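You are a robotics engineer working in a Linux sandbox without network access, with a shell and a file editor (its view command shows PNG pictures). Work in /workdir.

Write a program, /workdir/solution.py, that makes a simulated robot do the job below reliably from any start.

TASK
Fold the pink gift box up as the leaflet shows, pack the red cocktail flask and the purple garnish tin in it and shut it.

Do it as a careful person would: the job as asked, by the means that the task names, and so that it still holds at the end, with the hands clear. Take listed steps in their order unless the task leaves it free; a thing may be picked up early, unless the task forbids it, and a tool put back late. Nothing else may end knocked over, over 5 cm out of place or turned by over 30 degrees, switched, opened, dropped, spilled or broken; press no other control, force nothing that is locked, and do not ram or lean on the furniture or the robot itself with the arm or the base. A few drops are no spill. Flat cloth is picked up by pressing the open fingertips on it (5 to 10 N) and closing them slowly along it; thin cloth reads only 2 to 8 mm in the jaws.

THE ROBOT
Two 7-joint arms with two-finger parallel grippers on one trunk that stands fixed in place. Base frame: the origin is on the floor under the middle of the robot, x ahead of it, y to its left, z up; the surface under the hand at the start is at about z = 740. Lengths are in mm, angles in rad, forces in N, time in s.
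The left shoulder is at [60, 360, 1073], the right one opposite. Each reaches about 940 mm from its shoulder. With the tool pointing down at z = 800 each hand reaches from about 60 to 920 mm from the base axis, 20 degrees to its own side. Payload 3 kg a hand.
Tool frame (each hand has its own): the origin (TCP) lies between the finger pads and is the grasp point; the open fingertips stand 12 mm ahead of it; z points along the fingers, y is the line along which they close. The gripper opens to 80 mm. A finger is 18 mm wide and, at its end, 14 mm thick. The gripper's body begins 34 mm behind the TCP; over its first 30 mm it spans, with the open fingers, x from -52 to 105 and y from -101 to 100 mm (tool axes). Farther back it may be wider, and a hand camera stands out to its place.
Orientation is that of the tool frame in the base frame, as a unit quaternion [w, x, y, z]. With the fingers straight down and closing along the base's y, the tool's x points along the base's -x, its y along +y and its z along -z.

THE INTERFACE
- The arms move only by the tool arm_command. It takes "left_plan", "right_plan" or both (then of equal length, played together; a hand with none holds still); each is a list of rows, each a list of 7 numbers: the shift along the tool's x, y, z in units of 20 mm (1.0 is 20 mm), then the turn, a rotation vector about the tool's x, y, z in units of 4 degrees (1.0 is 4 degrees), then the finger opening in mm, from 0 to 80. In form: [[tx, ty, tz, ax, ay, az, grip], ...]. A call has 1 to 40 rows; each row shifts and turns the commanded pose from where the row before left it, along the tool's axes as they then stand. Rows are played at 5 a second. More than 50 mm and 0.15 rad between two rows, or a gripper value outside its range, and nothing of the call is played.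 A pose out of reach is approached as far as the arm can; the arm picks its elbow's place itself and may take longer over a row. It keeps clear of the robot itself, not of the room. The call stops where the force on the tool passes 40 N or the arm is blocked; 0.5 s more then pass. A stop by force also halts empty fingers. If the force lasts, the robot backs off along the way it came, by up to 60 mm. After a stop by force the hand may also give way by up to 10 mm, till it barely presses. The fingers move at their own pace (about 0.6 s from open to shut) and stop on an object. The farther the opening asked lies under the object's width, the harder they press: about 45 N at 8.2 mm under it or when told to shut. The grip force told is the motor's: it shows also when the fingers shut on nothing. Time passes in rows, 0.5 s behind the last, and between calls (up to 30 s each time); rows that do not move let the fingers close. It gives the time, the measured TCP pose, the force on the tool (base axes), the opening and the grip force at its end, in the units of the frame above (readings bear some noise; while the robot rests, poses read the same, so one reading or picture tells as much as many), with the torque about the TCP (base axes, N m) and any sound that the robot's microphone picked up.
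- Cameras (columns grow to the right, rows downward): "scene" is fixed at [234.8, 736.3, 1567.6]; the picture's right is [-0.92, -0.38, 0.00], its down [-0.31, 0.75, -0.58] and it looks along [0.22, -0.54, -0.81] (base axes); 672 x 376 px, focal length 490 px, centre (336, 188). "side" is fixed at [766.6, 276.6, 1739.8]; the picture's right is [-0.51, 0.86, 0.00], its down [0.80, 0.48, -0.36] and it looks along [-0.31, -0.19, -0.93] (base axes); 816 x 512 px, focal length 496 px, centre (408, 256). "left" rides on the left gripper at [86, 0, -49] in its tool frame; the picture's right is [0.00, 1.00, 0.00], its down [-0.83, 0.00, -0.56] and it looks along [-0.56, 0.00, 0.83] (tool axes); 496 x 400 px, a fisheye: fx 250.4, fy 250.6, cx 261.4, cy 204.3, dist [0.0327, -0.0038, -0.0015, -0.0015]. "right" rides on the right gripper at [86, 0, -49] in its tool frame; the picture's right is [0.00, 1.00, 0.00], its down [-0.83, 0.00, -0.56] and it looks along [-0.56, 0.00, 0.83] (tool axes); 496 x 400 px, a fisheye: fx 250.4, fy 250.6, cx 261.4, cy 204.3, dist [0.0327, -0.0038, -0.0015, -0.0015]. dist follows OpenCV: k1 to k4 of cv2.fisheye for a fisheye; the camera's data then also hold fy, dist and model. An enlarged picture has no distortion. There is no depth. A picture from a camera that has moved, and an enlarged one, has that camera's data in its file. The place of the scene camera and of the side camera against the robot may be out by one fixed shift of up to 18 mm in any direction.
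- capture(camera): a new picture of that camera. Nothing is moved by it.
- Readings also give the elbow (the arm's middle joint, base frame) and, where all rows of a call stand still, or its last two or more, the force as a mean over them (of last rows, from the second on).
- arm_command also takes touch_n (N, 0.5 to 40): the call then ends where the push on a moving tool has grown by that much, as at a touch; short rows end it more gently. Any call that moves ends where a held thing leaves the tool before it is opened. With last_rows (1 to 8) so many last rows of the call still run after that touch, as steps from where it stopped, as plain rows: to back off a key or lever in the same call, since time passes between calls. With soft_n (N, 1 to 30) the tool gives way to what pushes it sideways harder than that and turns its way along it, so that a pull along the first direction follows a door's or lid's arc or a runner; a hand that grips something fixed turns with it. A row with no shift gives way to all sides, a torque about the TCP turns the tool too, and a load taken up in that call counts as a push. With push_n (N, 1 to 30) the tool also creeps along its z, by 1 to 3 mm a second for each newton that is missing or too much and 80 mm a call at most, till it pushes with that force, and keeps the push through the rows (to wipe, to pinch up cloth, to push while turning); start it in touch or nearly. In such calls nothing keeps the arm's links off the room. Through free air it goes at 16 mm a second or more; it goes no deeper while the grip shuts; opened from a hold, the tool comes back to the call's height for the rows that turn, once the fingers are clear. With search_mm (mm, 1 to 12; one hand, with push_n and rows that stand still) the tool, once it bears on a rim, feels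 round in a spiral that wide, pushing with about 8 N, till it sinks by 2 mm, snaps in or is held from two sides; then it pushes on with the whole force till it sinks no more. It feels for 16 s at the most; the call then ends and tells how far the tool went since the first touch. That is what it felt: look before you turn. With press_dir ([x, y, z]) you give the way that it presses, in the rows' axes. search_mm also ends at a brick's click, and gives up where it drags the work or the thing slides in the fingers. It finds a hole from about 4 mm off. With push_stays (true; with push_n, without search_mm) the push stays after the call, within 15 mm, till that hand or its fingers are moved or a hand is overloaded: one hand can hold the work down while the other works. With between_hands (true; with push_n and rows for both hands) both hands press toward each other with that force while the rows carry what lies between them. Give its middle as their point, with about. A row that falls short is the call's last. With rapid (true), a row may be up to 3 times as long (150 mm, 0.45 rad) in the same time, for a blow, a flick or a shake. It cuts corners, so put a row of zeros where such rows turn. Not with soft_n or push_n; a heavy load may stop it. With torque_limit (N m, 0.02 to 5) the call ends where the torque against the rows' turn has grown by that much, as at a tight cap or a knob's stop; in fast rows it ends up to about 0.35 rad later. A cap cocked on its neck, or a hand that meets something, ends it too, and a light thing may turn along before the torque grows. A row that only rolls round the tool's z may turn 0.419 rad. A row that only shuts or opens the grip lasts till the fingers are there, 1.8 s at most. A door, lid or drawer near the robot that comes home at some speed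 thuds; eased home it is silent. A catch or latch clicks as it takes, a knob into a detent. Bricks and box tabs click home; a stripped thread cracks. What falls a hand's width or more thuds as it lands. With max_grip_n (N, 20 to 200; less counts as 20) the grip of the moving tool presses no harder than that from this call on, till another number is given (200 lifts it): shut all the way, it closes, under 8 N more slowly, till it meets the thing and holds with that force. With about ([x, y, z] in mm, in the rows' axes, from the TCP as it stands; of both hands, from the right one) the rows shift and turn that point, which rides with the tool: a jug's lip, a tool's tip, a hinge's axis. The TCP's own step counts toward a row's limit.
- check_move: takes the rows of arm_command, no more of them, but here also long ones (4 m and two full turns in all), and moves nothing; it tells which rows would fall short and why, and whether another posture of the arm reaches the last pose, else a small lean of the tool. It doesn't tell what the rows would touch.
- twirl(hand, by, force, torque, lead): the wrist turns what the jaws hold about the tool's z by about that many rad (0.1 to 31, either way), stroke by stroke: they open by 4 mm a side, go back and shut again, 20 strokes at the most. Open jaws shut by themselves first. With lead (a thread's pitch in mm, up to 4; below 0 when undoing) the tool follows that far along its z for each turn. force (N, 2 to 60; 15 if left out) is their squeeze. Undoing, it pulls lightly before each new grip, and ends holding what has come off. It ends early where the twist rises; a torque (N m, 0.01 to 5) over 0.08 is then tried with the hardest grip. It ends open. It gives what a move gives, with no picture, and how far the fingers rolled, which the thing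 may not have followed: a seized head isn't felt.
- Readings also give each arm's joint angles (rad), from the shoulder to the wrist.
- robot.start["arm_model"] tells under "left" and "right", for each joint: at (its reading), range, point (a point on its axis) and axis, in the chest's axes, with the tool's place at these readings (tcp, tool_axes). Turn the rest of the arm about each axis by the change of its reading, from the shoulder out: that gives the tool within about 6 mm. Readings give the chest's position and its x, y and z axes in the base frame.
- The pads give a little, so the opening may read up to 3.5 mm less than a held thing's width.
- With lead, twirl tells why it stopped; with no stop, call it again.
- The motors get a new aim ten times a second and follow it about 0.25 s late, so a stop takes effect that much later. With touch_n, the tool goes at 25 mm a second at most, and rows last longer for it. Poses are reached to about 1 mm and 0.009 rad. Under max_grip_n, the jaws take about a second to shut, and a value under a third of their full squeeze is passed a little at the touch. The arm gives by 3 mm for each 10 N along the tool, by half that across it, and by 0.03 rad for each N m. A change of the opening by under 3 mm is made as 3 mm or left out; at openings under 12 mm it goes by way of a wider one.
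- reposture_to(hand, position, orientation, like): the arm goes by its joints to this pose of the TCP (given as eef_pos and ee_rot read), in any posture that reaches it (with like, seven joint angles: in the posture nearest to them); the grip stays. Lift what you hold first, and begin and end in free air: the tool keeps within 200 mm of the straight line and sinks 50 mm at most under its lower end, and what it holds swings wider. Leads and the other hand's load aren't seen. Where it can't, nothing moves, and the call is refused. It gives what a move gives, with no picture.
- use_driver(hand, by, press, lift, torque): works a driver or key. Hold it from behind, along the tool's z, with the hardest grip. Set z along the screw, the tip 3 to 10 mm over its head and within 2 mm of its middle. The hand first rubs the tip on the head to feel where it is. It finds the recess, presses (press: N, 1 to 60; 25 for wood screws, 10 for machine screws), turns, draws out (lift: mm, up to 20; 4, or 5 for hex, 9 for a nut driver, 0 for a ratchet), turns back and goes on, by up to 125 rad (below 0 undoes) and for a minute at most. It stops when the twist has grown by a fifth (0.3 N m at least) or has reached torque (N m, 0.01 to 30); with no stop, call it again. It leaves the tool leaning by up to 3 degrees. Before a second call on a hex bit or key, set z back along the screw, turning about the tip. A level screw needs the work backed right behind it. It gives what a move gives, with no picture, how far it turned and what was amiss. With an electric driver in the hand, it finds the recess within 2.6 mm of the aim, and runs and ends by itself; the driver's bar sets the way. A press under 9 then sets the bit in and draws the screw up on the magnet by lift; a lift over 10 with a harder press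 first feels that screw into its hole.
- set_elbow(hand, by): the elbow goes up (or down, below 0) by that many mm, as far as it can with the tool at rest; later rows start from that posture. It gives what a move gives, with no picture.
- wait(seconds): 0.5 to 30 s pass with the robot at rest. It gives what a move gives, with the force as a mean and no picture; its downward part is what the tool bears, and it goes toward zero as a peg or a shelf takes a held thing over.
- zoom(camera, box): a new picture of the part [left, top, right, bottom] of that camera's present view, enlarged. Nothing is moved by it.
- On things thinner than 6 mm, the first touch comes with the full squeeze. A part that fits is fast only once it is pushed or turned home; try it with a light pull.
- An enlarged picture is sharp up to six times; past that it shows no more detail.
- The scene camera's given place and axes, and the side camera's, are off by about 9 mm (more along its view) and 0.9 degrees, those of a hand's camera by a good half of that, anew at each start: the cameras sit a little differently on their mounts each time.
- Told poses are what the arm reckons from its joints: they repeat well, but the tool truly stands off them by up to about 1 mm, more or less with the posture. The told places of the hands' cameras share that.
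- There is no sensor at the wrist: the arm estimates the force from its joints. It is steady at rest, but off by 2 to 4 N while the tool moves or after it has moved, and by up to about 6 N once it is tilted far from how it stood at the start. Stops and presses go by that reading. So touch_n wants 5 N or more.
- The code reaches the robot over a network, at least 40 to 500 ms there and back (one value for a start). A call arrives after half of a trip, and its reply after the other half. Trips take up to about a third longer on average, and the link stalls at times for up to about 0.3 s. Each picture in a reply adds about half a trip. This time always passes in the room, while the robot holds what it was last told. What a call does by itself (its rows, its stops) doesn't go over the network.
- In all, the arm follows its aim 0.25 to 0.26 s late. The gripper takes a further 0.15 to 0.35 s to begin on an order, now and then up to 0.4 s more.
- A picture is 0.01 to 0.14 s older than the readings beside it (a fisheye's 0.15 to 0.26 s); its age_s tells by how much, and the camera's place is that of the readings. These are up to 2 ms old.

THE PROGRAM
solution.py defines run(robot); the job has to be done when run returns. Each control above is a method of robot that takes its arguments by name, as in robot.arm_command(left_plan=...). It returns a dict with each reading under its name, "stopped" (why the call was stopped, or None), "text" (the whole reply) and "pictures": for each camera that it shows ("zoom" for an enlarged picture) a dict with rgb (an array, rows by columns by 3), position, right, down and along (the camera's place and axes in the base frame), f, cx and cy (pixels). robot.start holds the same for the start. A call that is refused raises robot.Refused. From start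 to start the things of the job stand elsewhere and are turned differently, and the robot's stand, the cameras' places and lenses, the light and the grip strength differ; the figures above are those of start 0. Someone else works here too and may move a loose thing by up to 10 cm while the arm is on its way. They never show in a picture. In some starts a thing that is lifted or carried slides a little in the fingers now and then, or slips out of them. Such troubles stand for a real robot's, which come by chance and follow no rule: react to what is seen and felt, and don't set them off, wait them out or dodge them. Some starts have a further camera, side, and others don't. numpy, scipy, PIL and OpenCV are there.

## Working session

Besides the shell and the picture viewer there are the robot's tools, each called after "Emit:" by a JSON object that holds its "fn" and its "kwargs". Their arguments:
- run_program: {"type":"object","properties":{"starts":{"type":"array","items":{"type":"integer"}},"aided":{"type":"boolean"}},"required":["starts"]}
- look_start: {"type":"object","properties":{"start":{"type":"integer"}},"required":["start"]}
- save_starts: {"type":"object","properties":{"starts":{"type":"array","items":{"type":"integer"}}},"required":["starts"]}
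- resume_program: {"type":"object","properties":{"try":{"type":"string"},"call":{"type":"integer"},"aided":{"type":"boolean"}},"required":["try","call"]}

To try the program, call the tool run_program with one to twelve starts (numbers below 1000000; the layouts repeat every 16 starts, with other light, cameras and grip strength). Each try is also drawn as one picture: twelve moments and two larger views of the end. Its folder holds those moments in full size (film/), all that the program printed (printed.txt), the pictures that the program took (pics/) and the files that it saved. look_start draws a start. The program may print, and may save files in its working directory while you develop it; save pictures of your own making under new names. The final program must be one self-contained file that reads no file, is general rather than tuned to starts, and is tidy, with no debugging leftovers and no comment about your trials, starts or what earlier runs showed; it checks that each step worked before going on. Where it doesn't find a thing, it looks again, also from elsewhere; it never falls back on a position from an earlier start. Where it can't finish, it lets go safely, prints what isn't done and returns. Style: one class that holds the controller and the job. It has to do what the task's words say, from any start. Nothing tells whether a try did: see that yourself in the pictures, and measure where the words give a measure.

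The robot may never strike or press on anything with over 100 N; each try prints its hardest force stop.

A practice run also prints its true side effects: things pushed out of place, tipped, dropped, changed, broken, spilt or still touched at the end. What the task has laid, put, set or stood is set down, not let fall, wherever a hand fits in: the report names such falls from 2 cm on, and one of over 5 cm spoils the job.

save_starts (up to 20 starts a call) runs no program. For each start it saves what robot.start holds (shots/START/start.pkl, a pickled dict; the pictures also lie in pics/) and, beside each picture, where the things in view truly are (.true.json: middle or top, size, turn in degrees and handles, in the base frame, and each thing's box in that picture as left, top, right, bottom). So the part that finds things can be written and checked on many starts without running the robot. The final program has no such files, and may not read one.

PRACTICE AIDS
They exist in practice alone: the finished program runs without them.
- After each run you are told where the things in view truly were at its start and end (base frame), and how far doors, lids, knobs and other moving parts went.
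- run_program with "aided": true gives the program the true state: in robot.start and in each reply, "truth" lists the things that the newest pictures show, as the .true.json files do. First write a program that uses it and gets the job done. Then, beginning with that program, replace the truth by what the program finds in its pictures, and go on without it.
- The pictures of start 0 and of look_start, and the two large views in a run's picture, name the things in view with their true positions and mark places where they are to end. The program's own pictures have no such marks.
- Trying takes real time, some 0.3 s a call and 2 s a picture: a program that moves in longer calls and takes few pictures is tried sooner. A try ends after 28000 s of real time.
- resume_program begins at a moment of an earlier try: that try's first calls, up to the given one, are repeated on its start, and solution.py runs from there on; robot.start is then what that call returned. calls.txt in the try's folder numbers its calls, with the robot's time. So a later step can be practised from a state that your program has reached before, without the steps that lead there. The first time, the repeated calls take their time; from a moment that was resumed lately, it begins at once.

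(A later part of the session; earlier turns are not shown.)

```bash
cd /workdir && cat src/c_move.py
```

```text
    # ------------------------------------------------------------ arms

    def call(self, control, **arguments):
        """Use one of the robot's controls and keep its readings."""
        try:
            reply = getattr(self.robot, control)(**arguments)
        except self.robot.Refused as refusal:
            raise RuntimeError(f'the robot refused: {refusal}') from refusal
        if 'left_eef_pos' in reply:
            self.reading = reply
            self.clicks += sum(line.count('click') for line in reply['text'].splitlines() if line.startswith('heard'))
        return reply

    def pose(self, hand):
        """Measured place and turn of a tool."""
        w, x, y, z = self.reading[hand + '_ee_rot']
        return np.array(self.reading[hand + '_eef_pos'], float), Rotation.from_quat([x, y, z, w]).as_matrix()

    def force(self, hand):
        return np.array(self.reading.get(hand + '_mean force', self.reading[hand + '_ft_force']))

    def width(self, hand):
        return self.reading[hand + '_gripper_width']

    def tip_height(self, hand):
        """How far the lowest edge of a hand's fingertips is above the table."""
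        place, axes = self.pose(hand)
        reach = np.abs(axes[2, :2]) @ [PAD_HALF, (self.width(hand) + PAD_THICK) / 2]
        return place[2] + TIP * axes[2, 2] - reach - TABLE

    def rows(self, hand, way, step, turn, gradual=False):
        """Rows that take a hand along a way of (place, turn) or (place, turn, opening).

        The fingers move at the start of each leg or, if gradual, in steps along it.
        """
        (place, axes), opening, rows = self.aim[hand], self.opening[hand], []
        for goal, goal_axes, *change in way:
            before, opening = opening, change[0] if change else opening
            spin = Rotation.from_matrix(axes.T @ goal_axes).as_rotvec()
            count = max(1, int(np.ceil(max(np.linalg.norm(goal - place) / step, np.linalg.norm(spin) / turn))))
            for left in range(count)[::-1]:
                lag = gradual * 4 * int((before - opening) * left / count / 4)
                rows.append([*(axes.T @ (goal - place) / count / 20), *(np.degrees(spin) / count / 4), opening + lag])
                axes = axes @ Rotation.from_rotvec(spin / count).as_matrix()
            place, axes = goal, goal_axes
        return [[float(value) for value in row] for row in rows], opening

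    def play(self, ways, step=40.0, turn=0.14, rest=0, gradual=False, **options):
        """Move hands along their ways together, then rest for some rows; raises if they are stopped."""
        plans = {}
        for hand, way in ways.items():
            plans[hand], self.opening[hand] = self.rows(hand, way, step, turn, gradual)
            self.aim[hand] = way[-1][:2] if way else self.aim[hand]
        length = max(map(len, plans.values())) + rest
        for hand, plan in plans.items():
            plan += [[0.0] * 6 + [float(self.opening[hand])]] * (length - len(plan))
        for first in range(0, length, 40):
            try:
                reply = self.call('arm_command', **options,
                                  **{hand + '_plan': plan[first:first + 40] for hand, plan in plans.items()})
                if reply['stopped']:    # both hands start anew from where they are
                    self.aim = {hand: self.pose(hand) for hand in HANDS}
                if reply['stopped'] or 'out of reach' in reply['text']:
                    raise RuntimeError(reply['stopped'] or 'a pose is out of reach')
            except RuntimeError:
                self.aim.update({hand: self.pose(hand) for hand in ways})
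                raise

    def move(self, hand, way, **options):
        self.play({hand: way}, **options)

    def grip(self, hand, opening):
        """Open or shut the fingers; gives how far apart they end."""
        self.opening[hand] = opening
        self.move(hand, [], rest=2)
        return self.width(hand)

    def dwell(self, seconds):
        self.call('wait', seconds=seconds)

    def feasible(self, *legs):
        """Whether the arms can follow these (hand, way) legs, one hand after the other."""
        for step, turn in ((50, 0.15), (100, 0.3), (250, 0.7), (1000, 1.5)):
            parts = [self.rows(hand, way, step, turn)[0] for hand, way in legs]
            if sum(map(len, parts)) <= 40:
                break
        plans = {hand + '_plan': [row if other == hand else [0.0] * 6 + [float(self.opening[hand])]
                                  for (other, _), rows in zip(legs, parts) for row in rows]
                 for hand, _ in legs}
        return not any('short' in key for key in self.call('check_move', **plans))

    @staticmethod
    def heading(hand, axes):
        """Where a hand's camera points round the vertical, counted within the range of its wrist."""
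        low = -55 if hand == 'left' else 55
        return (np.degrees(np.arctan2(axes[1, 0] + axes[0, 1], axes[0, 0] - axes[1, 1])) - low) % 360 + low

    def routes(self, hand, goal, opening, lowest=130.0):
        """Ways to a pose over the top of the box: straight, then by the hand's own side."""
        top = max(TABLE + lowest, self.outline(self.state)[:, 2].max() + 60)
        own = self.axes[:, 0] * (1 if hand == 'left' else -1)

        def raised(pose, extra=0.0):
            return np.array([*pose[0][:2], max(pose[0][2], top + extra)]), pose[1]

        def aside(pose):
            return pose[0] + own * max(0, 200 - own @ (pose[0] - self.at(0, 0, 0))), pose[1]

        def across(start, end):
            first, last = self.heading(hand, start[1]), self.heading(hand, end[1])
            halfway = [((start[0] + end[0]) / 2, upright((first + last) / 2))] if abs(first - last) > 100 else []
            return [(*pose, opening) for pose in halfway + [end]]
        for extra in (0, 80):
            start, end = raised(self.aim[hand], extra), raised(goal, extra)
            yield [start, *across(start, end), goal]
            yield [start, aside(start), *across(aside(start), aside(end)), end, goal]

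    def straighten(self, hand):
        """Bring an elbow, which wanders as the arm moves, to where it keeps the arm clear of the other one."""
        for _ in range(7):
            joints, place = np.array(self.reading[hand + '_joint angles']), self.pose(hand)[0]
            twist = joints[2] - self.elbows[hand]
            free = place[2] > TABLE + 90 and np.linalg.norm(place - self.pose(OTHER[hand])[0]) > 200
            if abs(twist) < 0.15 or not free:
                return
            like = joints + np.clip(twist, -0.5, 0.5) * np.array([np.cos(joints[1]), 0, -1, 0, 0, 0, 0])
            if np.linalg.norm(place - PARK[hand]) < 20 and abs(twist) > 0.6:
                like = self.home.get(hand, like)
            with suppress(RuntimeError):
                self.call('reposture_to', hand=hand, position=place.tolist(),
                          orientation=list(self.reading[hand + '_ee_rot']), like=like.tolist())
            self.aim[hand] = self.pose(hand)

    @contextmanager
    def elbow_at(self, hand, angle):
        """Keep an elbow farther in or out than usual for a while."""
        self.elbows[hand] = angle
        try:
            yield
        finally:
            self.elbows[hand] = ELBOW_OUT[hand]
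        self.straighten(hand)

    def travel(self, hand, goal, opening=80.0, **options):
        """Go to a pose in free air by the first route that is open; a twisted arm goes by its place of rest."""
        twisted = abs(self.reading[hand + '_joint angles'][2]) > max(1.1, self.elbows[hand] + 0.5)
        if twisted and self.width(hand) < self.opening[hand] + 5 and goal[0] is not PARK[hand]:
            with suppress(RuntimeError):
                self.park(hand)
        self.straighten(hand)
        for way in self.routes(hand, goal, opening, **options):
            if self.feasible((hand, way)):
                self.move(hand, way, rest=2)
                self.aim[hand] = self.pose(hand)
                return
        raise RuntimeError(f'the {hand} hand finds no way')

    def rise(self, hand, height):
        """Take the load off a hand and lift it straight up."""
        place, axes = self.pose(hand)[0], self.aim[hand][1]
        self.move(hand, [(place, axes), (place + UP * height, axes)])

    def let_go(self, hand, opening=36.0, back=35.0, up=60.0):
        """Open the fingers, draw them back along themselves and lift the hand away."""
        self.move(hand, [(self.pose(hand)[0], self.aim[hand][1])])
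        self.grip(hand, max(opening, self.opening[hand]))
        place, axes = self.aim[hand]
        place = place - axes[:, 2] * back
        outward = self.axes[:, 0] * -(axes[:, 2] @ self.axes[:, 0])     # the way it leans, from the other hand
        self.move(hand, [(place, axes), (place + (UP + 2 * outward) * up, axes)])

    def release(self):
        """The holding hand lets the card go."""
        hand, self.holder = self.holder, None
        if hand and self.pinching:
            self.let_go(hand)
            if self.state['inner'] < 80:    # only the locked front keeps the wall from springing back
                self.state[self.side(1)] = min(self.state[self.side(1)], 76.0)
        elif hand:
            self.rise(hand, 90)

    def park(self, *hands):
        """Take hands up to their places of rest."""
        for hand in hands or sorted(HANDS, key=lambda name: -self.aim[name][0][2]):
            if np.linalg.norm(self.aim[hand][0] - PARK[hand]) > 20:
                self.travel(hand, (PARK[hand], DOWN))
                self.home.setdefault(hand, np.array(self.reading[hand + '_joint angles']))

    # ------------------------------------------------------------ poses at the box

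    @property
    def facing(self):
        """1 while the front of the box points to the robot's left, else -1."""
        return 1 if unit(self.state['yaw'])[1] >= 0 else -1

    @property
    def axes(self):
        """The box's axes, turned so that u points to the robot's left and v toward it."""
        return rot(UP, self.state['yaw'] + 90 * (1 - self.facing))

    def at(self, u, v, z):
        return np.array([self.state['x'], self.state['y'], TABLE]) + self.axes @ np.array([u, v, z], float)

    def side(self, sv):
        """Name of the near (1) or the far (-1) side wall."""
        return part('side', sv * self.facing)

    def tool(self, point, azimuth, lean_u=0.0, lean_v=0.0, spot=(0, 0, TIP)):
        """The pose that puts a spot of the tool on a point of the box.

        The camera points along the azimuth (0 is +u); the wrist leans toward +u and +v.
        """
        axes = self.axes @ rot((1, 0, 0), -lean_v) @ rot((0, 1, 0), lean_u) @ upright(azimuth)
        return self.at(*point) - axes @ np.array(spot, float), axes

    def on_tips(self, point, azimuth, lean):
        """The pose whose lowest edge of the fingertips is at a point."""
        slope = self.tool(point, azimuth, lean)[1][2, 0]
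        return self.tool(point, azimuth, lean, spot=(-PAD_HALF * np.sign(round(slope, 2)), 0, TIP))

    def along_u(self, u, z, lean, offset, v=0.0):
        """The pose with the fingers closing along u and this offset from between their tips at (u, z)."""
        sign = np.sign(self.tool((0, 0, 0), 90, lean)[1][:, 1] @ self.axes[:, 0])
        return self.tool((u, v, z), 90, lean, spot=(0, sign * offset, TIP))

    def astride(self, u, azimuth, angle, radius, lean=0.0):
        """The pose astride the near side wall when that stands at an angle."""
        v, z = np.array([SIDE_V, CREASE_Z]) + radius * unit(angle)
        pose = self.tool((u, v, z), azimuth, lean, 90 - angle, (0, 0, 0))
        return self.pitched(pose, -END_U, -self.state['back'] * self.state['tipped'])

    @staticmethod
    def swung(pose, centre, axis, degrees):
        """A pose turned about an axis through a centre."""
        turn = rot(axis, degrees)
        return centre + turn @ (pose[0] - centre), turn @ pose[1]

    def pitched(self, pose, u, degrees):
        """A pose turned about a line across the box, on the table; the lid end goes up."""
        return self.swung(pose, self.at(u, 0, 0), self.axes[:, 1], degrees)

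    # ------------------------------------------------------------ looking

    def capture(self, hand):
        return self.make_view(hand, self.call('capture', camera=hand)['pictures'][hand])

    def fit(self, views, state, panels=()):
        """Fit the box's pose and folds to views; gives the state, or None if they do not bear it out."""
        spread = {'x': 8.0, 'y': 8.0, 'yaw': 3.0}
        spread.update({name: 2.0 for name in PANELS if state[name] > 10})
        for last in (False, True):
            fitted = self.scan(views, self.refine(views, state, spread, (14, 9, 5))[0], panels)
            fitted, _, count, share = self.refine(views, fitted, {**spread, **dict.fromkeys(panels, 5.0)}, (5, 3, 3))
            if count >= 25 and share >= (0.66 if count >= 40 else 0.85):
                return fitted
            if not last:
                state = self.slide(views, state)
        return None

    def observe(self, hand, *panels):
        """Measure the box, above all these panels, from where a hand is; gives how far it had moved."""
        state = self.fit([self.capture(hand)], self.state, panels)
        if state is None:
            raise RuntimeError('the box does not look as it should')
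        moved = np.hypot(state['x'] - self.state['x'], state['y'] - self.state['y'])
        moved += 2 * abs(state['yaw'] - self.state['yaw'])
        self.state = state
        return moved

    def viewpoint(self, hand, end=False):
        """The pose at a hand's own end of the box from which it sees the work."""
        if hand == 'left':
            return self.tool((210, 20, 140), 0)
        if end:
            return self.tool((-390, 40, 140), 135)
        if self.state['back'] < 8:
            return self.tool((-200, 20, 140), 180)
        rocking = self.state['tipped'] or self.state['flap'] < 35       # this takes the left hand far over
        return self.tool((-300 if rocking else -200, 70, 260), 90)

    def look(self, hand, *panels, end=False):
        """Take a hand to its viewpoint, the other one out of its way, and measure the box."""
        viewpoint, other = self.viewpoint(hand, end), OTHER[hand]
        if other != self.holder and np.linalg.norm(viewpoint[0] - self.aim[other][0]) < 150:
            self.travel(other, self.viewpoint(other))
        if np.linalg.norm(viewpoint[0] - self.aim[hand][0]) > 15:
            self.travel(hand, viewpoint)
        self.observe(hand, *panels)

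    def approach(self, hand, goal, opening):
        """Travel to a pose over the box and make sure that the box is still there."""
        self.travel(hand, goal, opening)
        if self.observe(hand) > 25:
            raise RuntimeError('the box has been moved')

    def overviews(self):
        """Pairs of pictures of the table from above, each from other places."""
        self.park()
        for shift in ((0, 0, 0), (120, -120, 40), (60, 120, 40), (-70, 0, 80)):
            self.play({hand: [(LOOKOUT[hand] + shift, DOWN)] for hand in HANDS}, rest=2)
            yield [self.capture(hand) for hand in HANDS]

    def find_box(self, *panels):
        """Find the box again from above, wherever it is and whether or not it lies on its lid."""
        guesses = [self.state]
        if 'back' in panels and self.state['lid'] < 10:
            guesses.append({**self.state, 'tipped': not self.state['tipped']})
        for views in self.overviews():
            fits = [self.fit(views, guess, panels) or self.fit(views, self.search_table(views, guess), panels)
                    for guess in guesses]
            if any(fits):
                self.state = max(filter(None, fits), key=lambda state: self.agreement(views, state))
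                return
        raise RuntimeError('the box is not to be seen')

    def find(self, name, hand='right'):
        """Find the flask or the tin, first from where a hand is."""
        found = self.find_thing([self.capture(hand)], name)
        if not found:
            found = next(filter(None, (self.find_thing(views, name) for views in self.overviews())), None)
        if not found:
            raise RuntimeError(f'the {name} is not to be seen')
        moved = np.linalg.norm(found[0] - self.things[name][0]) if name in self.things else np.inf
        self.things[name] = found
        return moved
```

```bash
cd /workdir && cat src/d_hold.py
```

```text
    # ------------------------------------------------------------ holding and moving the box

    def press(self, hand, spot, azimuth, lean, opening, level=2.8):
        """Press the fingertips on the card with about 25 N and leave them there."""
        def above(height):
            return self.on_tips((*spot, level + height), azimuth, lean)
        self.approach(hand, above(70), opening)
        self.move(hand, [above(5.2)], rest=1)
        unloaded = self.force(hand)[2]
        self.move(hand, [above(-0.3)], step=1.4)
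        self.holder, self.pinching = hand, False
        place, axes = self.aim[hand]
        homeward = np.array([*(SHOULDER[hand] - place[:2]), 0])
        downward = 0.28 * homeward / np.linalg.norm(homeward) - UP   # a loaded arm slides outward
        depth = 6.0
        for _ in range(3):
            self.move(hand, [(place + downward * depth, axes)], step=1.2, rest=1)
            missing = 25 - (self.force(hand)[2] - unloaded)
            if missing < 3:
                return
            depth += min(8, missing / 2)
        if missing > 12:
            raise RuntimeError('the fingers press on nothing')

    def pinch_side(self, hand, u, azimuth, radius=47.0, lean=0.0):
        """Take the near side wall between the fingers; gives the angle at which the tool stands."""
        def goal(back):
            angle = min(self.state[self.side(1)], 90.0)
            tilt = max(angle, 56.0)     # any flatter, and the hand would meet the table
            axes = self.astride(u, azimuth, tilt, radius, lean)[1]
            return self.astride(u, azimuth, (2 * angle + tilt) / 3, radius, lean)[0] - axes[:, 2] * back, axes
        self.approach(hand, goal(60), 36)
        self.move(hand, [goal(35), goal(0)], rest=1)
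        self.holder, self.pinching = hand, True
        if not 1.2 < self.grip(hand, 0) < 5:
            raise RuntimeError('the fingers missed the side wall')
        return np.clip(self.state[self.side(1)], 56, 90)

    def swing_side(self, hand, u, azimuth, first, last, radius=47.0, lean=0.0):
        """Turn the near side wall, held in the fingers, about its crease."""
        angles = np.linspace(first, last, int(abs(last - first) / 6) + 2)[1:]
        self.move(hand, [self.astride(u, azimuth, a, radius, lean) for a in angles], rest=1)
        self.state[self.side(1)] = last

    def clamp(self, hand, hold=None):
        """One hand holds the near side wall upright and down; the other is ready at its end."""
        if self.holder == hand and self.pinching:
            return
        self.release()
        self.look(OTHER[hand], self.side(1))
        u, azimuth, lean = hold or ((48, 0, 30) if hand == 'left' else (-56, 180, -20))
        tilt = self.pinch_side(hand, u, azimuth, 42, lean)
        self.swing_side(hand, u, azimuth, tilt, 90, 42, lean)
        self.swing_side(hand, u, azimuth, 90, 90, 38, lean)
        self.observe(OTHER[hand])

    def carry(self, hand, centre, goal, degrees, step=15.0):
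        """Turn the held box about a point of it while that point goes to a goal."""
        start, way = self.aim[hand], []
        for share in np.linspace(0, 1, 9 + int(abs(degrees) / 8))[1:]:
            place, axes = self.swung(start, centre, UP, degrees * share)
            way.append((place + (goal - centre) * share, axes))
        if not self.feasible((hand, way)):
            raise RuntimeError('the box cannot be taken there')
        x, y, _ = goal + rot(UP, degrees) @ (self.at(0, 0, 0) - centre)
        self.move(hand, way, step=step, turn=0.07, rest=1)
        self.state.update(x=x, y=y, yaw=(self.state['yaw'] + degrees) % 360)

    def rock(self, tipped):
        """Rock the box by its near side wall from its base onto its open lid, or back again."""
        if self.state['tipped'] == tipped:
            return
        self.release()
        self.travel('left', self.viewpoint('left'))
        self.look('right', 'back')
        angles = np.linspace(0, self.state['back'] - 2, 9) * (-1 if tipped else 1)
        with self.elbow_at('left', ELBOW_OUT['left'] if tipped else -0.3):      # setting it down swings the elbow out
            self.clamp('left')
            self.move('left', [self.pitched(self.pose('left'), -END_U, angle) for angle in angles], step=7, rest=1)
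            self.state['tipped'] = tipped
            self.release()
        self.look('right', 'back')

    def square_up(self, shift=0.0):
        """Slide the box by its near side wall to the place where both arms can work on it."""
        def askew():
            return 180 - 90 * self.facing - self.state['yaw'] % 360
        goal = np.array([*self.station, TABLE]) + [0, shift, 0]
        for _ in range(3):
            off = np.abs([*(goal - self.at(0, 0, 0))[:2], askew()]) / [11, 13, 4]
            if off.max() < (2 if self.state['tipped'] else 1):
                return
            self.release()
            self.rock(False)
            angle = max(self.state[self.side(1)], 56)
            holds = [('right', -55, 180, 0), ('right', -60, 180, -15)]
            holds.insert(0 if angle > 66 else 2, ('left', 0, 0, 0))
            first = self.tries % 2 if self.state['back'] < 8 else 0     # a raised lid is in the right hand's way
            for hand, u, azimuth, lean in holds[first:] + holds[:first]:
                self.park(OTHER[hand])
                over, pinch = (self.astride(u, azimuth, angle, radius, lean) for radius in (107, 47))
                place, axes = self.swung(pinch, self.at(0, 0, 0), UP, askew())
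                way = next(self.routes(hand, over, 36)) + [pinch, (place + goal - self.at(0, 0, 0), axes)]
                if self.feasible((hand, way)):
                    break
            else:
                raise RuntimeError('neither hand can bring the box to its place')
            self.pinch_side(hand, u, azimuth, lean=lean)
            self.carry(hand, self.at(0, 0, 0), goal, askew())
            self.release()
            self.look(hand, self.side(1))
        raise RuntimeError('the box does not come to its place')

    def turn_round(self):
        """Lift the blank by a side wall and turn it so that its lid lies to the right."""
        self.square_up()
        self.release()
        self.park('right')
        tilt = self.pinch_side('left', 60, 0)
        self.swing_side('left', 60, 0, tilt, tilt - 5)
        middle = self.at(60, 0, 0)
        clear = np.array([self.edge + 40, middle[1], TABLE + 35])    # of what stands farther back
        down = np.array([self.edge + 88, self.station[1] - 60, TABLE])
        stops = [middle, middle + UP * 35, clear, clear, down + UP * 35, down + UP]
        askew = 270 - self.state['yaw']
        for start, goal, degrees in zip(stops, stops[1:], (0, askew, 180, 0, 0)):
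            self.carry('left', start, goal, degrees)
        self.release()
        self.look('left', self.side(1), self.side(-1))

    # ------------------------------------------------------------ folding

    def fold(self, hand, name, crease, out, along, azimuth, length, opening, top, seconds, spread=None):
        """Fold a panel of the held card up to the top angle and keep it there for some seconds.

        The crease is given by a point, the way out from it and the way along it.
        With spread, the fingers open wide and move that far back along the panel.
        """
        crease, out, along = (self.axes @ [*vector, 0.0] for vector in (crease, out, along))
        level = self.tool((0, 0, 0), azimuth)[1]
        half = (opening + PAD_THICK) / 2
        corner = np.array([-PAD_HALF * np.sign(level[:, 0] @ out), half * np.sign(level[:, 1] @ along), TIP])

        def finger(which, distance, height, roll=0.0, lead=0.0):
            """Pose with a fingertip that far out; roll lifts finger 1, and lead puts it ahead."""
            axes = rot(np.cross(out, along), lead) @ rot(np.cross(along, UP), roll) @ level
            tip = self.at(0, 0, height) + crease + out * distance + along * half * which
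            return tip - axes @ (corner * [1, which, 1]), axes

        def bent(angle):
            share = 0.0 if spread is None else ramp(angle, 55, 95)
            wider = (80 - opening) * share
            if angle >= 90:
                distance, height = (length - 10) * unit(angle) + CARD_HALF * unit(angle - 90) + [0, CREASE_Z]
            else:
                distance = length * unit(angle)[0] + CARD_HALF
                height = np.interp(angle, (49, 90), (0.62 * length, length - 10 + CREASE_Z))
            place, axes = finger(-1, distance, height)
            return place - along * ((spread or 0) * share + wider / 2), axes, opening + wider

        angle = self.state[name]
        if angle < 20:
            self.prise(hand, finger, length, opening)
        else:
            distance, height = length * unit(angle)
            self.travel(hand, finger(-1, max(distance, 0) + 8, min(0.57 * length, height - 10)), opening)
        first = max(56, min(angle, top))
        self.move(hand, [bent(a) for a in np.linspace(first, top, int((top - first) / 6) + 2)], step=10, rest=1)
        self.dwell(seconds)
        place, axes, _ = bent(min(top, 90))
        place = place + out * (8 + length * max(0, unit(0.52 * top)[0]))
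        self.move(hand, [bent(a) for a in np.arange(top, 95, -15)] + [(place, axes), (place + UP * 60, axes)], step=14)
        self.state[name] = 0.56 * top

    def prise(self, hand, finger, length, opening):
        """Lift the edge of a flat panel by friction with one finger and slip the other under it."""
        bite, lift, lead = 5.5 + self.tries, 7.0, 3.0
        outside = length + 5
        self.travel(hand, finger(1, outside, 6, -1, lead), opening)
        self.move(hand, [finger(1, outside, z, -1, lead) for z in (6, -2.5)], step=1.3)
        floor = self.tip_height(hand)
        if floor < -1.3:        # the panel juts out over the table's edge
            x, y, _ = self.aim[hand][0]
            floor = -1.0 if max(self.edge - x, self.table_end - y) > 28 else 0.5 + 0.4 * self.tries
        self.move(hand, [finger(1, r, floor + 0.3, -1, lead) for r in np.linspace(outside, length - bite, 12)])
        roll = np.degrees(np.arcsin((lift - 1) / (opening + PAD_THICK)))
        inner = np.sqrt(length ** 2 - lift ** 2) - bite
        way = [finger(1, length - bite, floor + lift / 2, (roll - 1) / 2, lead),
               finger(1, inner, floor + lift, roll, lead), finger(1, inner, floor + lift, roll),
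               finger(-1, inner, floor + 1.5, roll, -lead)]
        for angle in range(17, 50, 8):
            cos, sin = unit(angle)
            fade = (49 - angle) / 40
            way.append(finger(-1, (length - bite) * cos, min(0.62 * length, length * sin - lift + 1),
                              roll * fade, -lead * fade))
        self.move(hand, way)

    def first_holds(self):
        """Ways to hold the flat blank that leave its near side to the other hand, the best first."""
        for hold_u, hold_v, lean, work_u in ((-45, -25, -35, 30), (-30, -52, -35, 20), (-60, -25, -45, 20)):
            for holder, sign in (('right', 1), ('left', -1)):
                hold = (hold_u * sign, hold_v), 90 - 90 * sign, lean * sign
                over, down = (self.on_tips((*hold[0], z), *hold[1:]) for z in (120, -5))
                work = [self.tool((work_u * sign, v, z), 90) for v, z in ((150, 130), (143, 0), (115, 28), (88, 38))]
                if self.feasible((holder, next(self.routes(holder, over, 80)) + [down]), (OTHER[holder], work)):
                    yield holder, hold, work_u * sign, sign

    def raise_near_side(self):
        self.release()
        self.park()
        choice = next(self.first_holds(), None)
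        if not choice:
            raise RuntimeError('the blank is out of reach')
        holder, hold, u, sign = choice
        self.press(holder, *hold, 80)
        self.look(OTHER[holder])
        self.fold(OTHER[holder], self.side(1), (u, SIDE_V), (0, 1), (sign, 0), 90, WALL, 60, 84, 4)
        self.look(OTHER[holder], self.side(1))

    def raise_far_side(self):
        self.release()
        self.square_up()
        self.look('left')
        self.press('right', (-40, 50), 180, -20, 16)
        self.observe('left')
        self.fold('left', self.side(-1), (38, -SIDE_V), (0, -1), (-1, 0), 90, WALL, 40, 85, 2)
        self.look('left', self.side(-1))

    def set_sides(self):
        """Bend both side walls far inward, so that they stay nearly upright."""
        self.release()
        self.square_up()
        self.look('left')
        tilt = self.pinch_side('right', -40, 180)
        self.swing_side('right', -40, 180, tilt, 127)
        self.dwell(8)
        self.swing_side('right', -40, 180, 127, 78)
        self.release()
        self.clamp('right')
        self.observe('left', self.side(-1))
        self.fold('left', self.side(-1), (45, -SIDE_V), (0, -1), (1, 0), 90, WALL, 0, 135, 8)
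        self.look('left', self.side(-1))
        self.release()
        self.look('right', self.side(1))

    def fold_ear(self, name, su, sv):
        """Sweep an ear round into the box with the closed fingers."""
        hand = 'left' if su > 0 else 'right'
        if self.holder != OTHER[hand]:
            self.square_up()
            self.clamp(OTHER[hand])
        height = 23 if sv > 0 else 15
        cos, sin = unit(self.state[self.side(sv)])
        crease = np.array([EAR_U * su, sv * (SIDE_V + height * cos / sin), height])

        def behind(angle, gap=0.0):
            ahead, outward = (np.array([*(unit(a) * [su, -sv]), 0]) for a in (angle, angle - 90))
            rest = (90 - angle) * (sv < 0)
            azimuth = 90 - su * (90 + rest)
            x, y, _ = np.abs(self.tool(crease, azimuth)[1].T @ self.axes @ outward)
            offset = CARD_HALF + gap + PAD_HALF * x + 19 * y
            point = crease + 40 * ahead + offset * outward
            cramped = max(0, CRAMPED - np.linalg.norm(self.at(*point)[:2] - SHOULDER[hand]))
            aside = su * 9 * ramp(angle, 70, 130) * (sv > 0)    # from the holding hand
            return self.tool(point, azimuth, aside, sv * max(0, rest) / 15 - cramped / 3.6)
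        self.travel(hand, behind(0, 10 + (WALL + 1 - height) * max(0, cos)), 0)
        self.move(hand, [behind(a) for a in np.linspace(0, 142, 19)], turn=0.145, rest=1)
        self.dwell(7)
        self.move(hand, [behind(a) for a in np.linspace(142, 90, 5)] + [behind(90, 20)])
        self.state[name] = 82.0
        self.look(hand, name)

    def raise_front(self):
        """Tip the box, slip a finger under the front strip and stand the front wall up."""
        self.clamp('right')
        held = self.aim['right']
        tipped = [self.pitched((held[0] + UP * 4, held[1]), -79, -angle) for angle in np.linspace(0, 14, 5)]
        self.travel('left', self.along_u(225, 20, 42, 40))
        self.move('right', tipped, rest=1)
        self.move('left', [self.along_u(160, 20, 42, 40)], step=15, rest=1)
        self.move('right', tipped[::-1] + [held], rest=1)
        arc = (25, 80, 42), (37, 78, 40), (50, 76, 34), (62, 74, 26), (75, 72, 16), (88, 72, 8), (94, 72, 6)
        self.move('left', [self.along_u(*(radius * unit(angle) + [END_U, CREASE_Z]), lean, 40)
                           for angle, radius, lean in arc], rest=1)
        self.dwell(5)
        self.move('left', [self.along_u(*pose, 40) for pose in ((100, 76, 6), (150, 85, 10), (190, 130, 20))])
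        self.state['front'] = 50.0
        self.look('left', 'front')

    def on_strip(self, rim, inner, radius, lean, gap=None):
        """Pose with one finger on the inner wall; given a gap, the other one closes in behind the front wall."""
        hinge = np.array([END_U, WALL + CREASE_Z]) + RIM * unit(90 + rim)
        normal, closing = unit(rim + inner), unit(-lean)
        point = hinge + radius * unit(90 + rim + inner) + CARD_HALF * normal
        point += PAD_THICK * closing * (normal @ closing > 0)
        opening = 55.0 if gap is None else float(([83 + gap, 55] - point) @ closing)
        return *self.along_u(*point, lean, -opening / 2), opening

    @staticmethod
    def insist(action, *arguments, **options):
        """Go on with a move that is stopped as the card gives way between the fingers."""
        for _ in range(3):
            with suppress(RuntimeError):
                return action(*arguments, **options)
        return action(*arguments, **options)

    def squeeze(self, pose, step=4.0):
        self.insist(self.move, 'left', [pose], step=step, rest=3, gradual=True)

    def bend_rim(self):
        """Bend the strip over the front ears. Pushed close to its creases, it gives at the lower one first."""
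        way = [self.along_u(u, z, 20, -27.5 - PAD_THICK) for u, z in ((178, 60), (150, 66), (120, 74), (95, 75))]
        self.travel('left', way[0], 55)
        self.move('left', way[1:] + [self.on_strip(0, 0, 14, 20)], step=12)
        self.state.update(rim=50.0, inner=10.0)
        folds = (15, 14, 20), (30, 14, 20), (45, 14, 16), (60, 13, 5), (75, 12, -6), (88, 11, -14)
        self.move('left', [self.on_strip(rim, 10, *rest) for rim, *rest in folds], step=3, turn=0.07, rest=10)
        folds = (72, 10, 18, 0), (68, 10, 22, 20), (68, 12, 38, 20)
        self.move('left', [self.on_strip(*fold) for fold in folds], step=5, turn=0.1, rest=1)
        # drawing back eases the front wall off the ears, which would else stand under the strip
        folds = (68, 12, 31, 20), (75, 14, 29, 20), (85, 17, 30, 20)
        self.move('left', [self.on_strip(*fold) for fold in folds], step=4, rest=1)

    def catch_strip(self):
        """Stand the front wall up again and bring a finger over the strip, which is bent already."""
        way = [self.along_u(u, z, lean, 40) for u, z, lean in ((150, 36, 32), (112, 38, 34), (87, 46, 42))]
        self.travel('left', way[0])
        self.move('left', way[1:], step=8, rest=1)
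        self.squeeze((*self.along_u(87, 46, 42, 28), 56.0), 2)

    def lock_tabs(self):
        """Squeeze the inner wall against the front wall and press it down until its tabs click."""
        for fold in ((92, 23, 38, 16, 3), (92, 38, 41, 12, 1), (92, 53, 42, 7, 0)):
            self.squeeze(self.on_strip(*fold))
        self.state.update(rim=55.0, inner=45.0)
        self.holder = None
        self.insist(self.let_go, 'right')
        self.insist(self.travel, 'right', self.viewpoint('right'))
        for firmness in (2, 5, 8):      # leaning inward, the fingers lift the tabs as they drag over the base
            self.squeeze(self.on_strip(95, 62, 45, -16, 0))
            for radius, lean, gap in ((44, -16, -firmness), (43, -6, -firmness), (42, 0, -2)):
                self.squeeze(self.on_strip(70, 110, radius, lean, gap), 2)
            if self.width('left') < 12:
                self.squeeze(self.along_u(78.1, 1, 0, 0), 2)    # the palm presses the tabs into their slots
            if self.clicks:     # free of the fingers, the inner wall can sink the rest of the way
                self.insist(self.grip, 'left', 40)
                self.rise('left', 3)
                self.squeeze(self.along_u(77, 0, 0, 0), 2)
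                walls = [part(kind, sv) for kind in ('side', 'front ear') for sv in (1, -1)]
                self.state.update(dict.fromkeys([*STRIP, *walls], 90.0))
                return
        raise RuntimeError('the tabs do not click')

    def roll_front(self):
        """Roll the inner wall over the front ears and lock it."""
        self.clamp('right')
        self.clicks = 0
        try:
            if self.state['rim'] + self.state['inner'] < 65:
                self.bend_rim()
            else:
                self.catch_strip()
            self.lock_tabs()
        except RuntimeError:
            self.opening['left'] = 80.0     # or the strip, springing back, would cling to the fingers
            raise
        self.rise('left', 100)
        self.look('left', 'front')

    def raise_back(self):
        """Tip the box forward, set the fingertips behind the back wall and stand it up as the box comes down.

        A push on the lid would bend the lid's own crease instead.
        """
        def behind(angle, radius):
            u, z = [-END_U, CREASE_Z] + radius * unit(180 - angle) + CARD_HALF * unit(270 - angle)
            return self.tool((u, -20, z), 180, angle - 127, spot=(-PAD_HALF, 0, TIP))
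        self.release()
        self.rock(False)
        self.square_up()
        self.clamp('left', (0, 0, 5))
        place, axes = self.aim['left']
        angles = np.linspace(self.state['back'] - 3, 91, 34)
        pitches = 0.45 * (91 - angles)
        left = [self.pitched((place + UP * 4 * ramp(pitch, 0, 6), axes), END_U, pitch) for pitch in pitches]
        right = [self.pitched(behind(angle, 46), END_U, pitch) for angle, pitch in zip(angles, pitches)]
        clear = [self.tool((-345, -20, 170), 180, lean) for lean in (-25, -75)]
        self.travel('right', clear[0])
        self.move('right', clear[1:])
        self.move('left', left[::-2] + left[:1], rest=1)
        self.move('right', right[:1], step=15, rest=1)
        self.play({'left': left, 'right': right}, rest=1)
        self.dwell(25)
        way = [behind(*pose) for pose in ((78, 85), (65, 120), (55, 155), (45, 200))]
        self.move('right', way + clear[::-1], step=15)
        self.state['back'] = 44.0
        self.release()
        self.look('right', 'back')

    def hold_lid(self, v, opening):
        """The left hand holds the lid flat on the table; the right one is ready at its end."""
        self.release()
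        self.square_up()
        self.rock(True)
        self.look('right', end=True)
        self.press('left', (-195, v), 180, 35, opening)
        self.observe('right')

    def crease_wing(self, sv):
        """Bend a wing of the lid so far that it stays upright."""
        self.hold_lid(-45 * sv, 0)
        detour = [self.tool((-370, -121, 140), 90)] if sv < 0 else []     # round the left arm
        self.move('right', detour, rest=1)
        with self.elbow_at('right', 1.6 if sv < 0 else ELBOW_OUT['right']):
            self.fold('right', part('wing', sv), (-235, sv * WING_V), (0, sv), (1, 0), 90, WING, 24, 158, 16, 34)
            self.move('right', detour, rest=1)
        self.release()
        self.look('right', part('wing', 1), part('wing', -1), end=True)

    def crease_flap(self):
        self.hold_lid(0, 60)
        self.fold('right', 'flap', (FLAP_U, 0), (-1, 0), (0, 1), 180, FLAP, 50, 90, 3)
        self.release()
        self.look('right', 'flap', end=True)

    def seat_front(self):
        """Press the inner wall down again, as handling the box lets it ride up in its slots."""
        self.press('left', (76, 0), 90, 0, 0, level=WALL + CREASE_Z + CARD_HALF)
        self.release()

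    # ------------------------------------------------------------ shutting

    def lid_slope(self):
        """How far the lid stands open."""
        return 180 - self.state['back'] - self.state['lid']

    def on_lid(self, slope, rear=None, lean=25.0):
        """Pose with one finger on the lid at this slope and, if given, the other one at u = rear."""
        closing, normal = unit(lean), unit(90 + slope)
        hinge = np.array([-81.0, WALL + CREASE_Z]) + CARD_HALF * normal
        if rear is None:
            point = hinge + 138 * unit(slope) - (80 + PAD_THICK) * closing
        else:
            point = rear, hinge[1] + max(-(rear - hinge[0] + span * closing[0]) * normal[0] / normal[1]
                                         - span * closing[1] for span in (80, 80 + PAD_THICK))
        return self.along_u(*point, -lean, -40)

    def bring_lid_over(self):
        """Push the lid up from behind and over the box, while the left hand holds the box."""
        def behind(slope, opening):
            bent = (rest - slope) * (0.08 if lid < 15 else 0.45)    # a crease that was bent before gives more
            hinge = np.array([-END_U, CREASE_Z]) + WALL * unit(max(90, slope + lid + bent))
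            lean = -np.clip(slope - flap - 42, 25, 68)              # so that the flap stays clear of the palm
            if slope > 98:
                point = hinge + (LID + CARD_HALF) * unit(slope) - 12 * unit(79 - lean)
            else:
                point = hinge + 138 * unit(slope) + CARD_HALF * unit(90 + slope)
            return *self.along_u(*point, lean, opening / 2 + PAD_THICK), opening
        self.square_up()
        self.clamp('left')
        self.observe('right', 'back', 'lid', 'flap')
        lid, flap, rest = self.state['lid'], self.state['flap'], self.lid_slope()
        way = [behind(slope, 80 * (1 - ramp(slope, 84, 98)))
               for slope in np.linspace(rest + 8, 68, int((rest - 60) / 6) + 2)]
        place, axes, opening = way[0]
        self.travel('right', (place - axes[:, 2] * 70, axes), opening, lowest=280)
        self.move('right', way, step=12, rest=1)
        self.state.update(back=90.0, lid=22.0)
        self.holder = None
        place, axes = self.pose('left')[0], self.aim['left'][1]
        self.move('left', [(place, axes)])
        self.grip('left', 30)
        self.move('left', [(place - axes[:, 2] * 35, axes), (*self.tool((220, 20, 130), 0, 25), 80)])

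    def lower_lid(self):
        """Bring the lid down, wings inside, until its flap is just above the front wall."""
        if self.lid_slope() > 62:
            self.bring_lid_over()
        else:
            self.travel('left', self.tool((220, 20, 130), 0, 25))
            self.travel('right', self.on_lid(max(self.lid_slope() + 10, 30), -97))
        slopes = [a for a in (55, 50, 45, 38, 30, 24) if a < max(self.lid_slope() + 10, 30)]
        self.move('right', [self.on_lid(a, -97) for a in slopes], step=8, rest=1)
        self.move('right', [self.on_lid(20, rear, 27.5) for rear in (-92, -82.9)], step=4, rest=1)
        self.state.update(back=90.0, lid=69.0)

    def tuck_flap(self):
        """Lower the lid further while one finger steers its flap in behind the front wall."""
        def tip_at(u, z):
            return self.tool((u, 0, z), 0, 25, spot=(-PAD_HALF, 0, TIP))

        def on_flap(angle, radius, gap=0.0):
            crease = np.array([-END_U, WALL + CREASE_Z]) + LID * unit(20)
            return tip_at(*(crease + radius * unit(20 - angle) + (CARD_HALF + gap) * unit(110 - angle)))
        self.observe('left', 'lid')
        if not 60 < self.state['lid'] < 80:
            raise RuntimeError('the lid has not come down')
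        self.aim['left'] = self.pose('left')
        self.move('left', [(*on_flap(25, 34, 22), 0), on_flap(40, 34, 4)], step=15)
        self.move('left', [on_flap(*pose) for pose in ((60, 36), (75, 35), (95, 34), (113, 33))], step=5, rest=1)
        unloaded = self.force('right')[2]
        for slope, u, z in ((16, 61, 72), (12, 64, 68), (9, 69, 66)):
            self.play({'right': [self.on_lid(slope, -82.9, slope + 7.5)], 'left': [tip_at(u, z)]},
                      step=4, turn=0.03, rest=1)
        self.move('left', [self.tool((100, 0, 80), 0, 25), self.tool((160, 0, 120), 0, 25)], step=12)
        return self.force('right')[2] - unloaded < 12

    def shut_lid(self):
        """Shut the lid and hold it down until the card has settled."""
        ajar = self.lid_slope() < 14
        if ajar:
            self.travel('right', self.on_lid(20, -88, 27.5))
        else:
            self.lower_lid()
        if ajar or self.tuck_flap():
            self.move('right', [self.on_lid(a, -82.9, a + 7.5) for a in (9, 5, 2, 0.5)], step=3, turn=0.02, rest=1)
            self.dwell(8)
        place, axes = self.aim['right']
        self.move('right', [(place + self.axes @ shift, axes) for shift in ((-5, 0, 10), (-20, 0, 100))], step=8)
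        self.state.update(back=89.0, lid=91.0, flap=88.0)
        self.look('right', 'back', 'lid')
```

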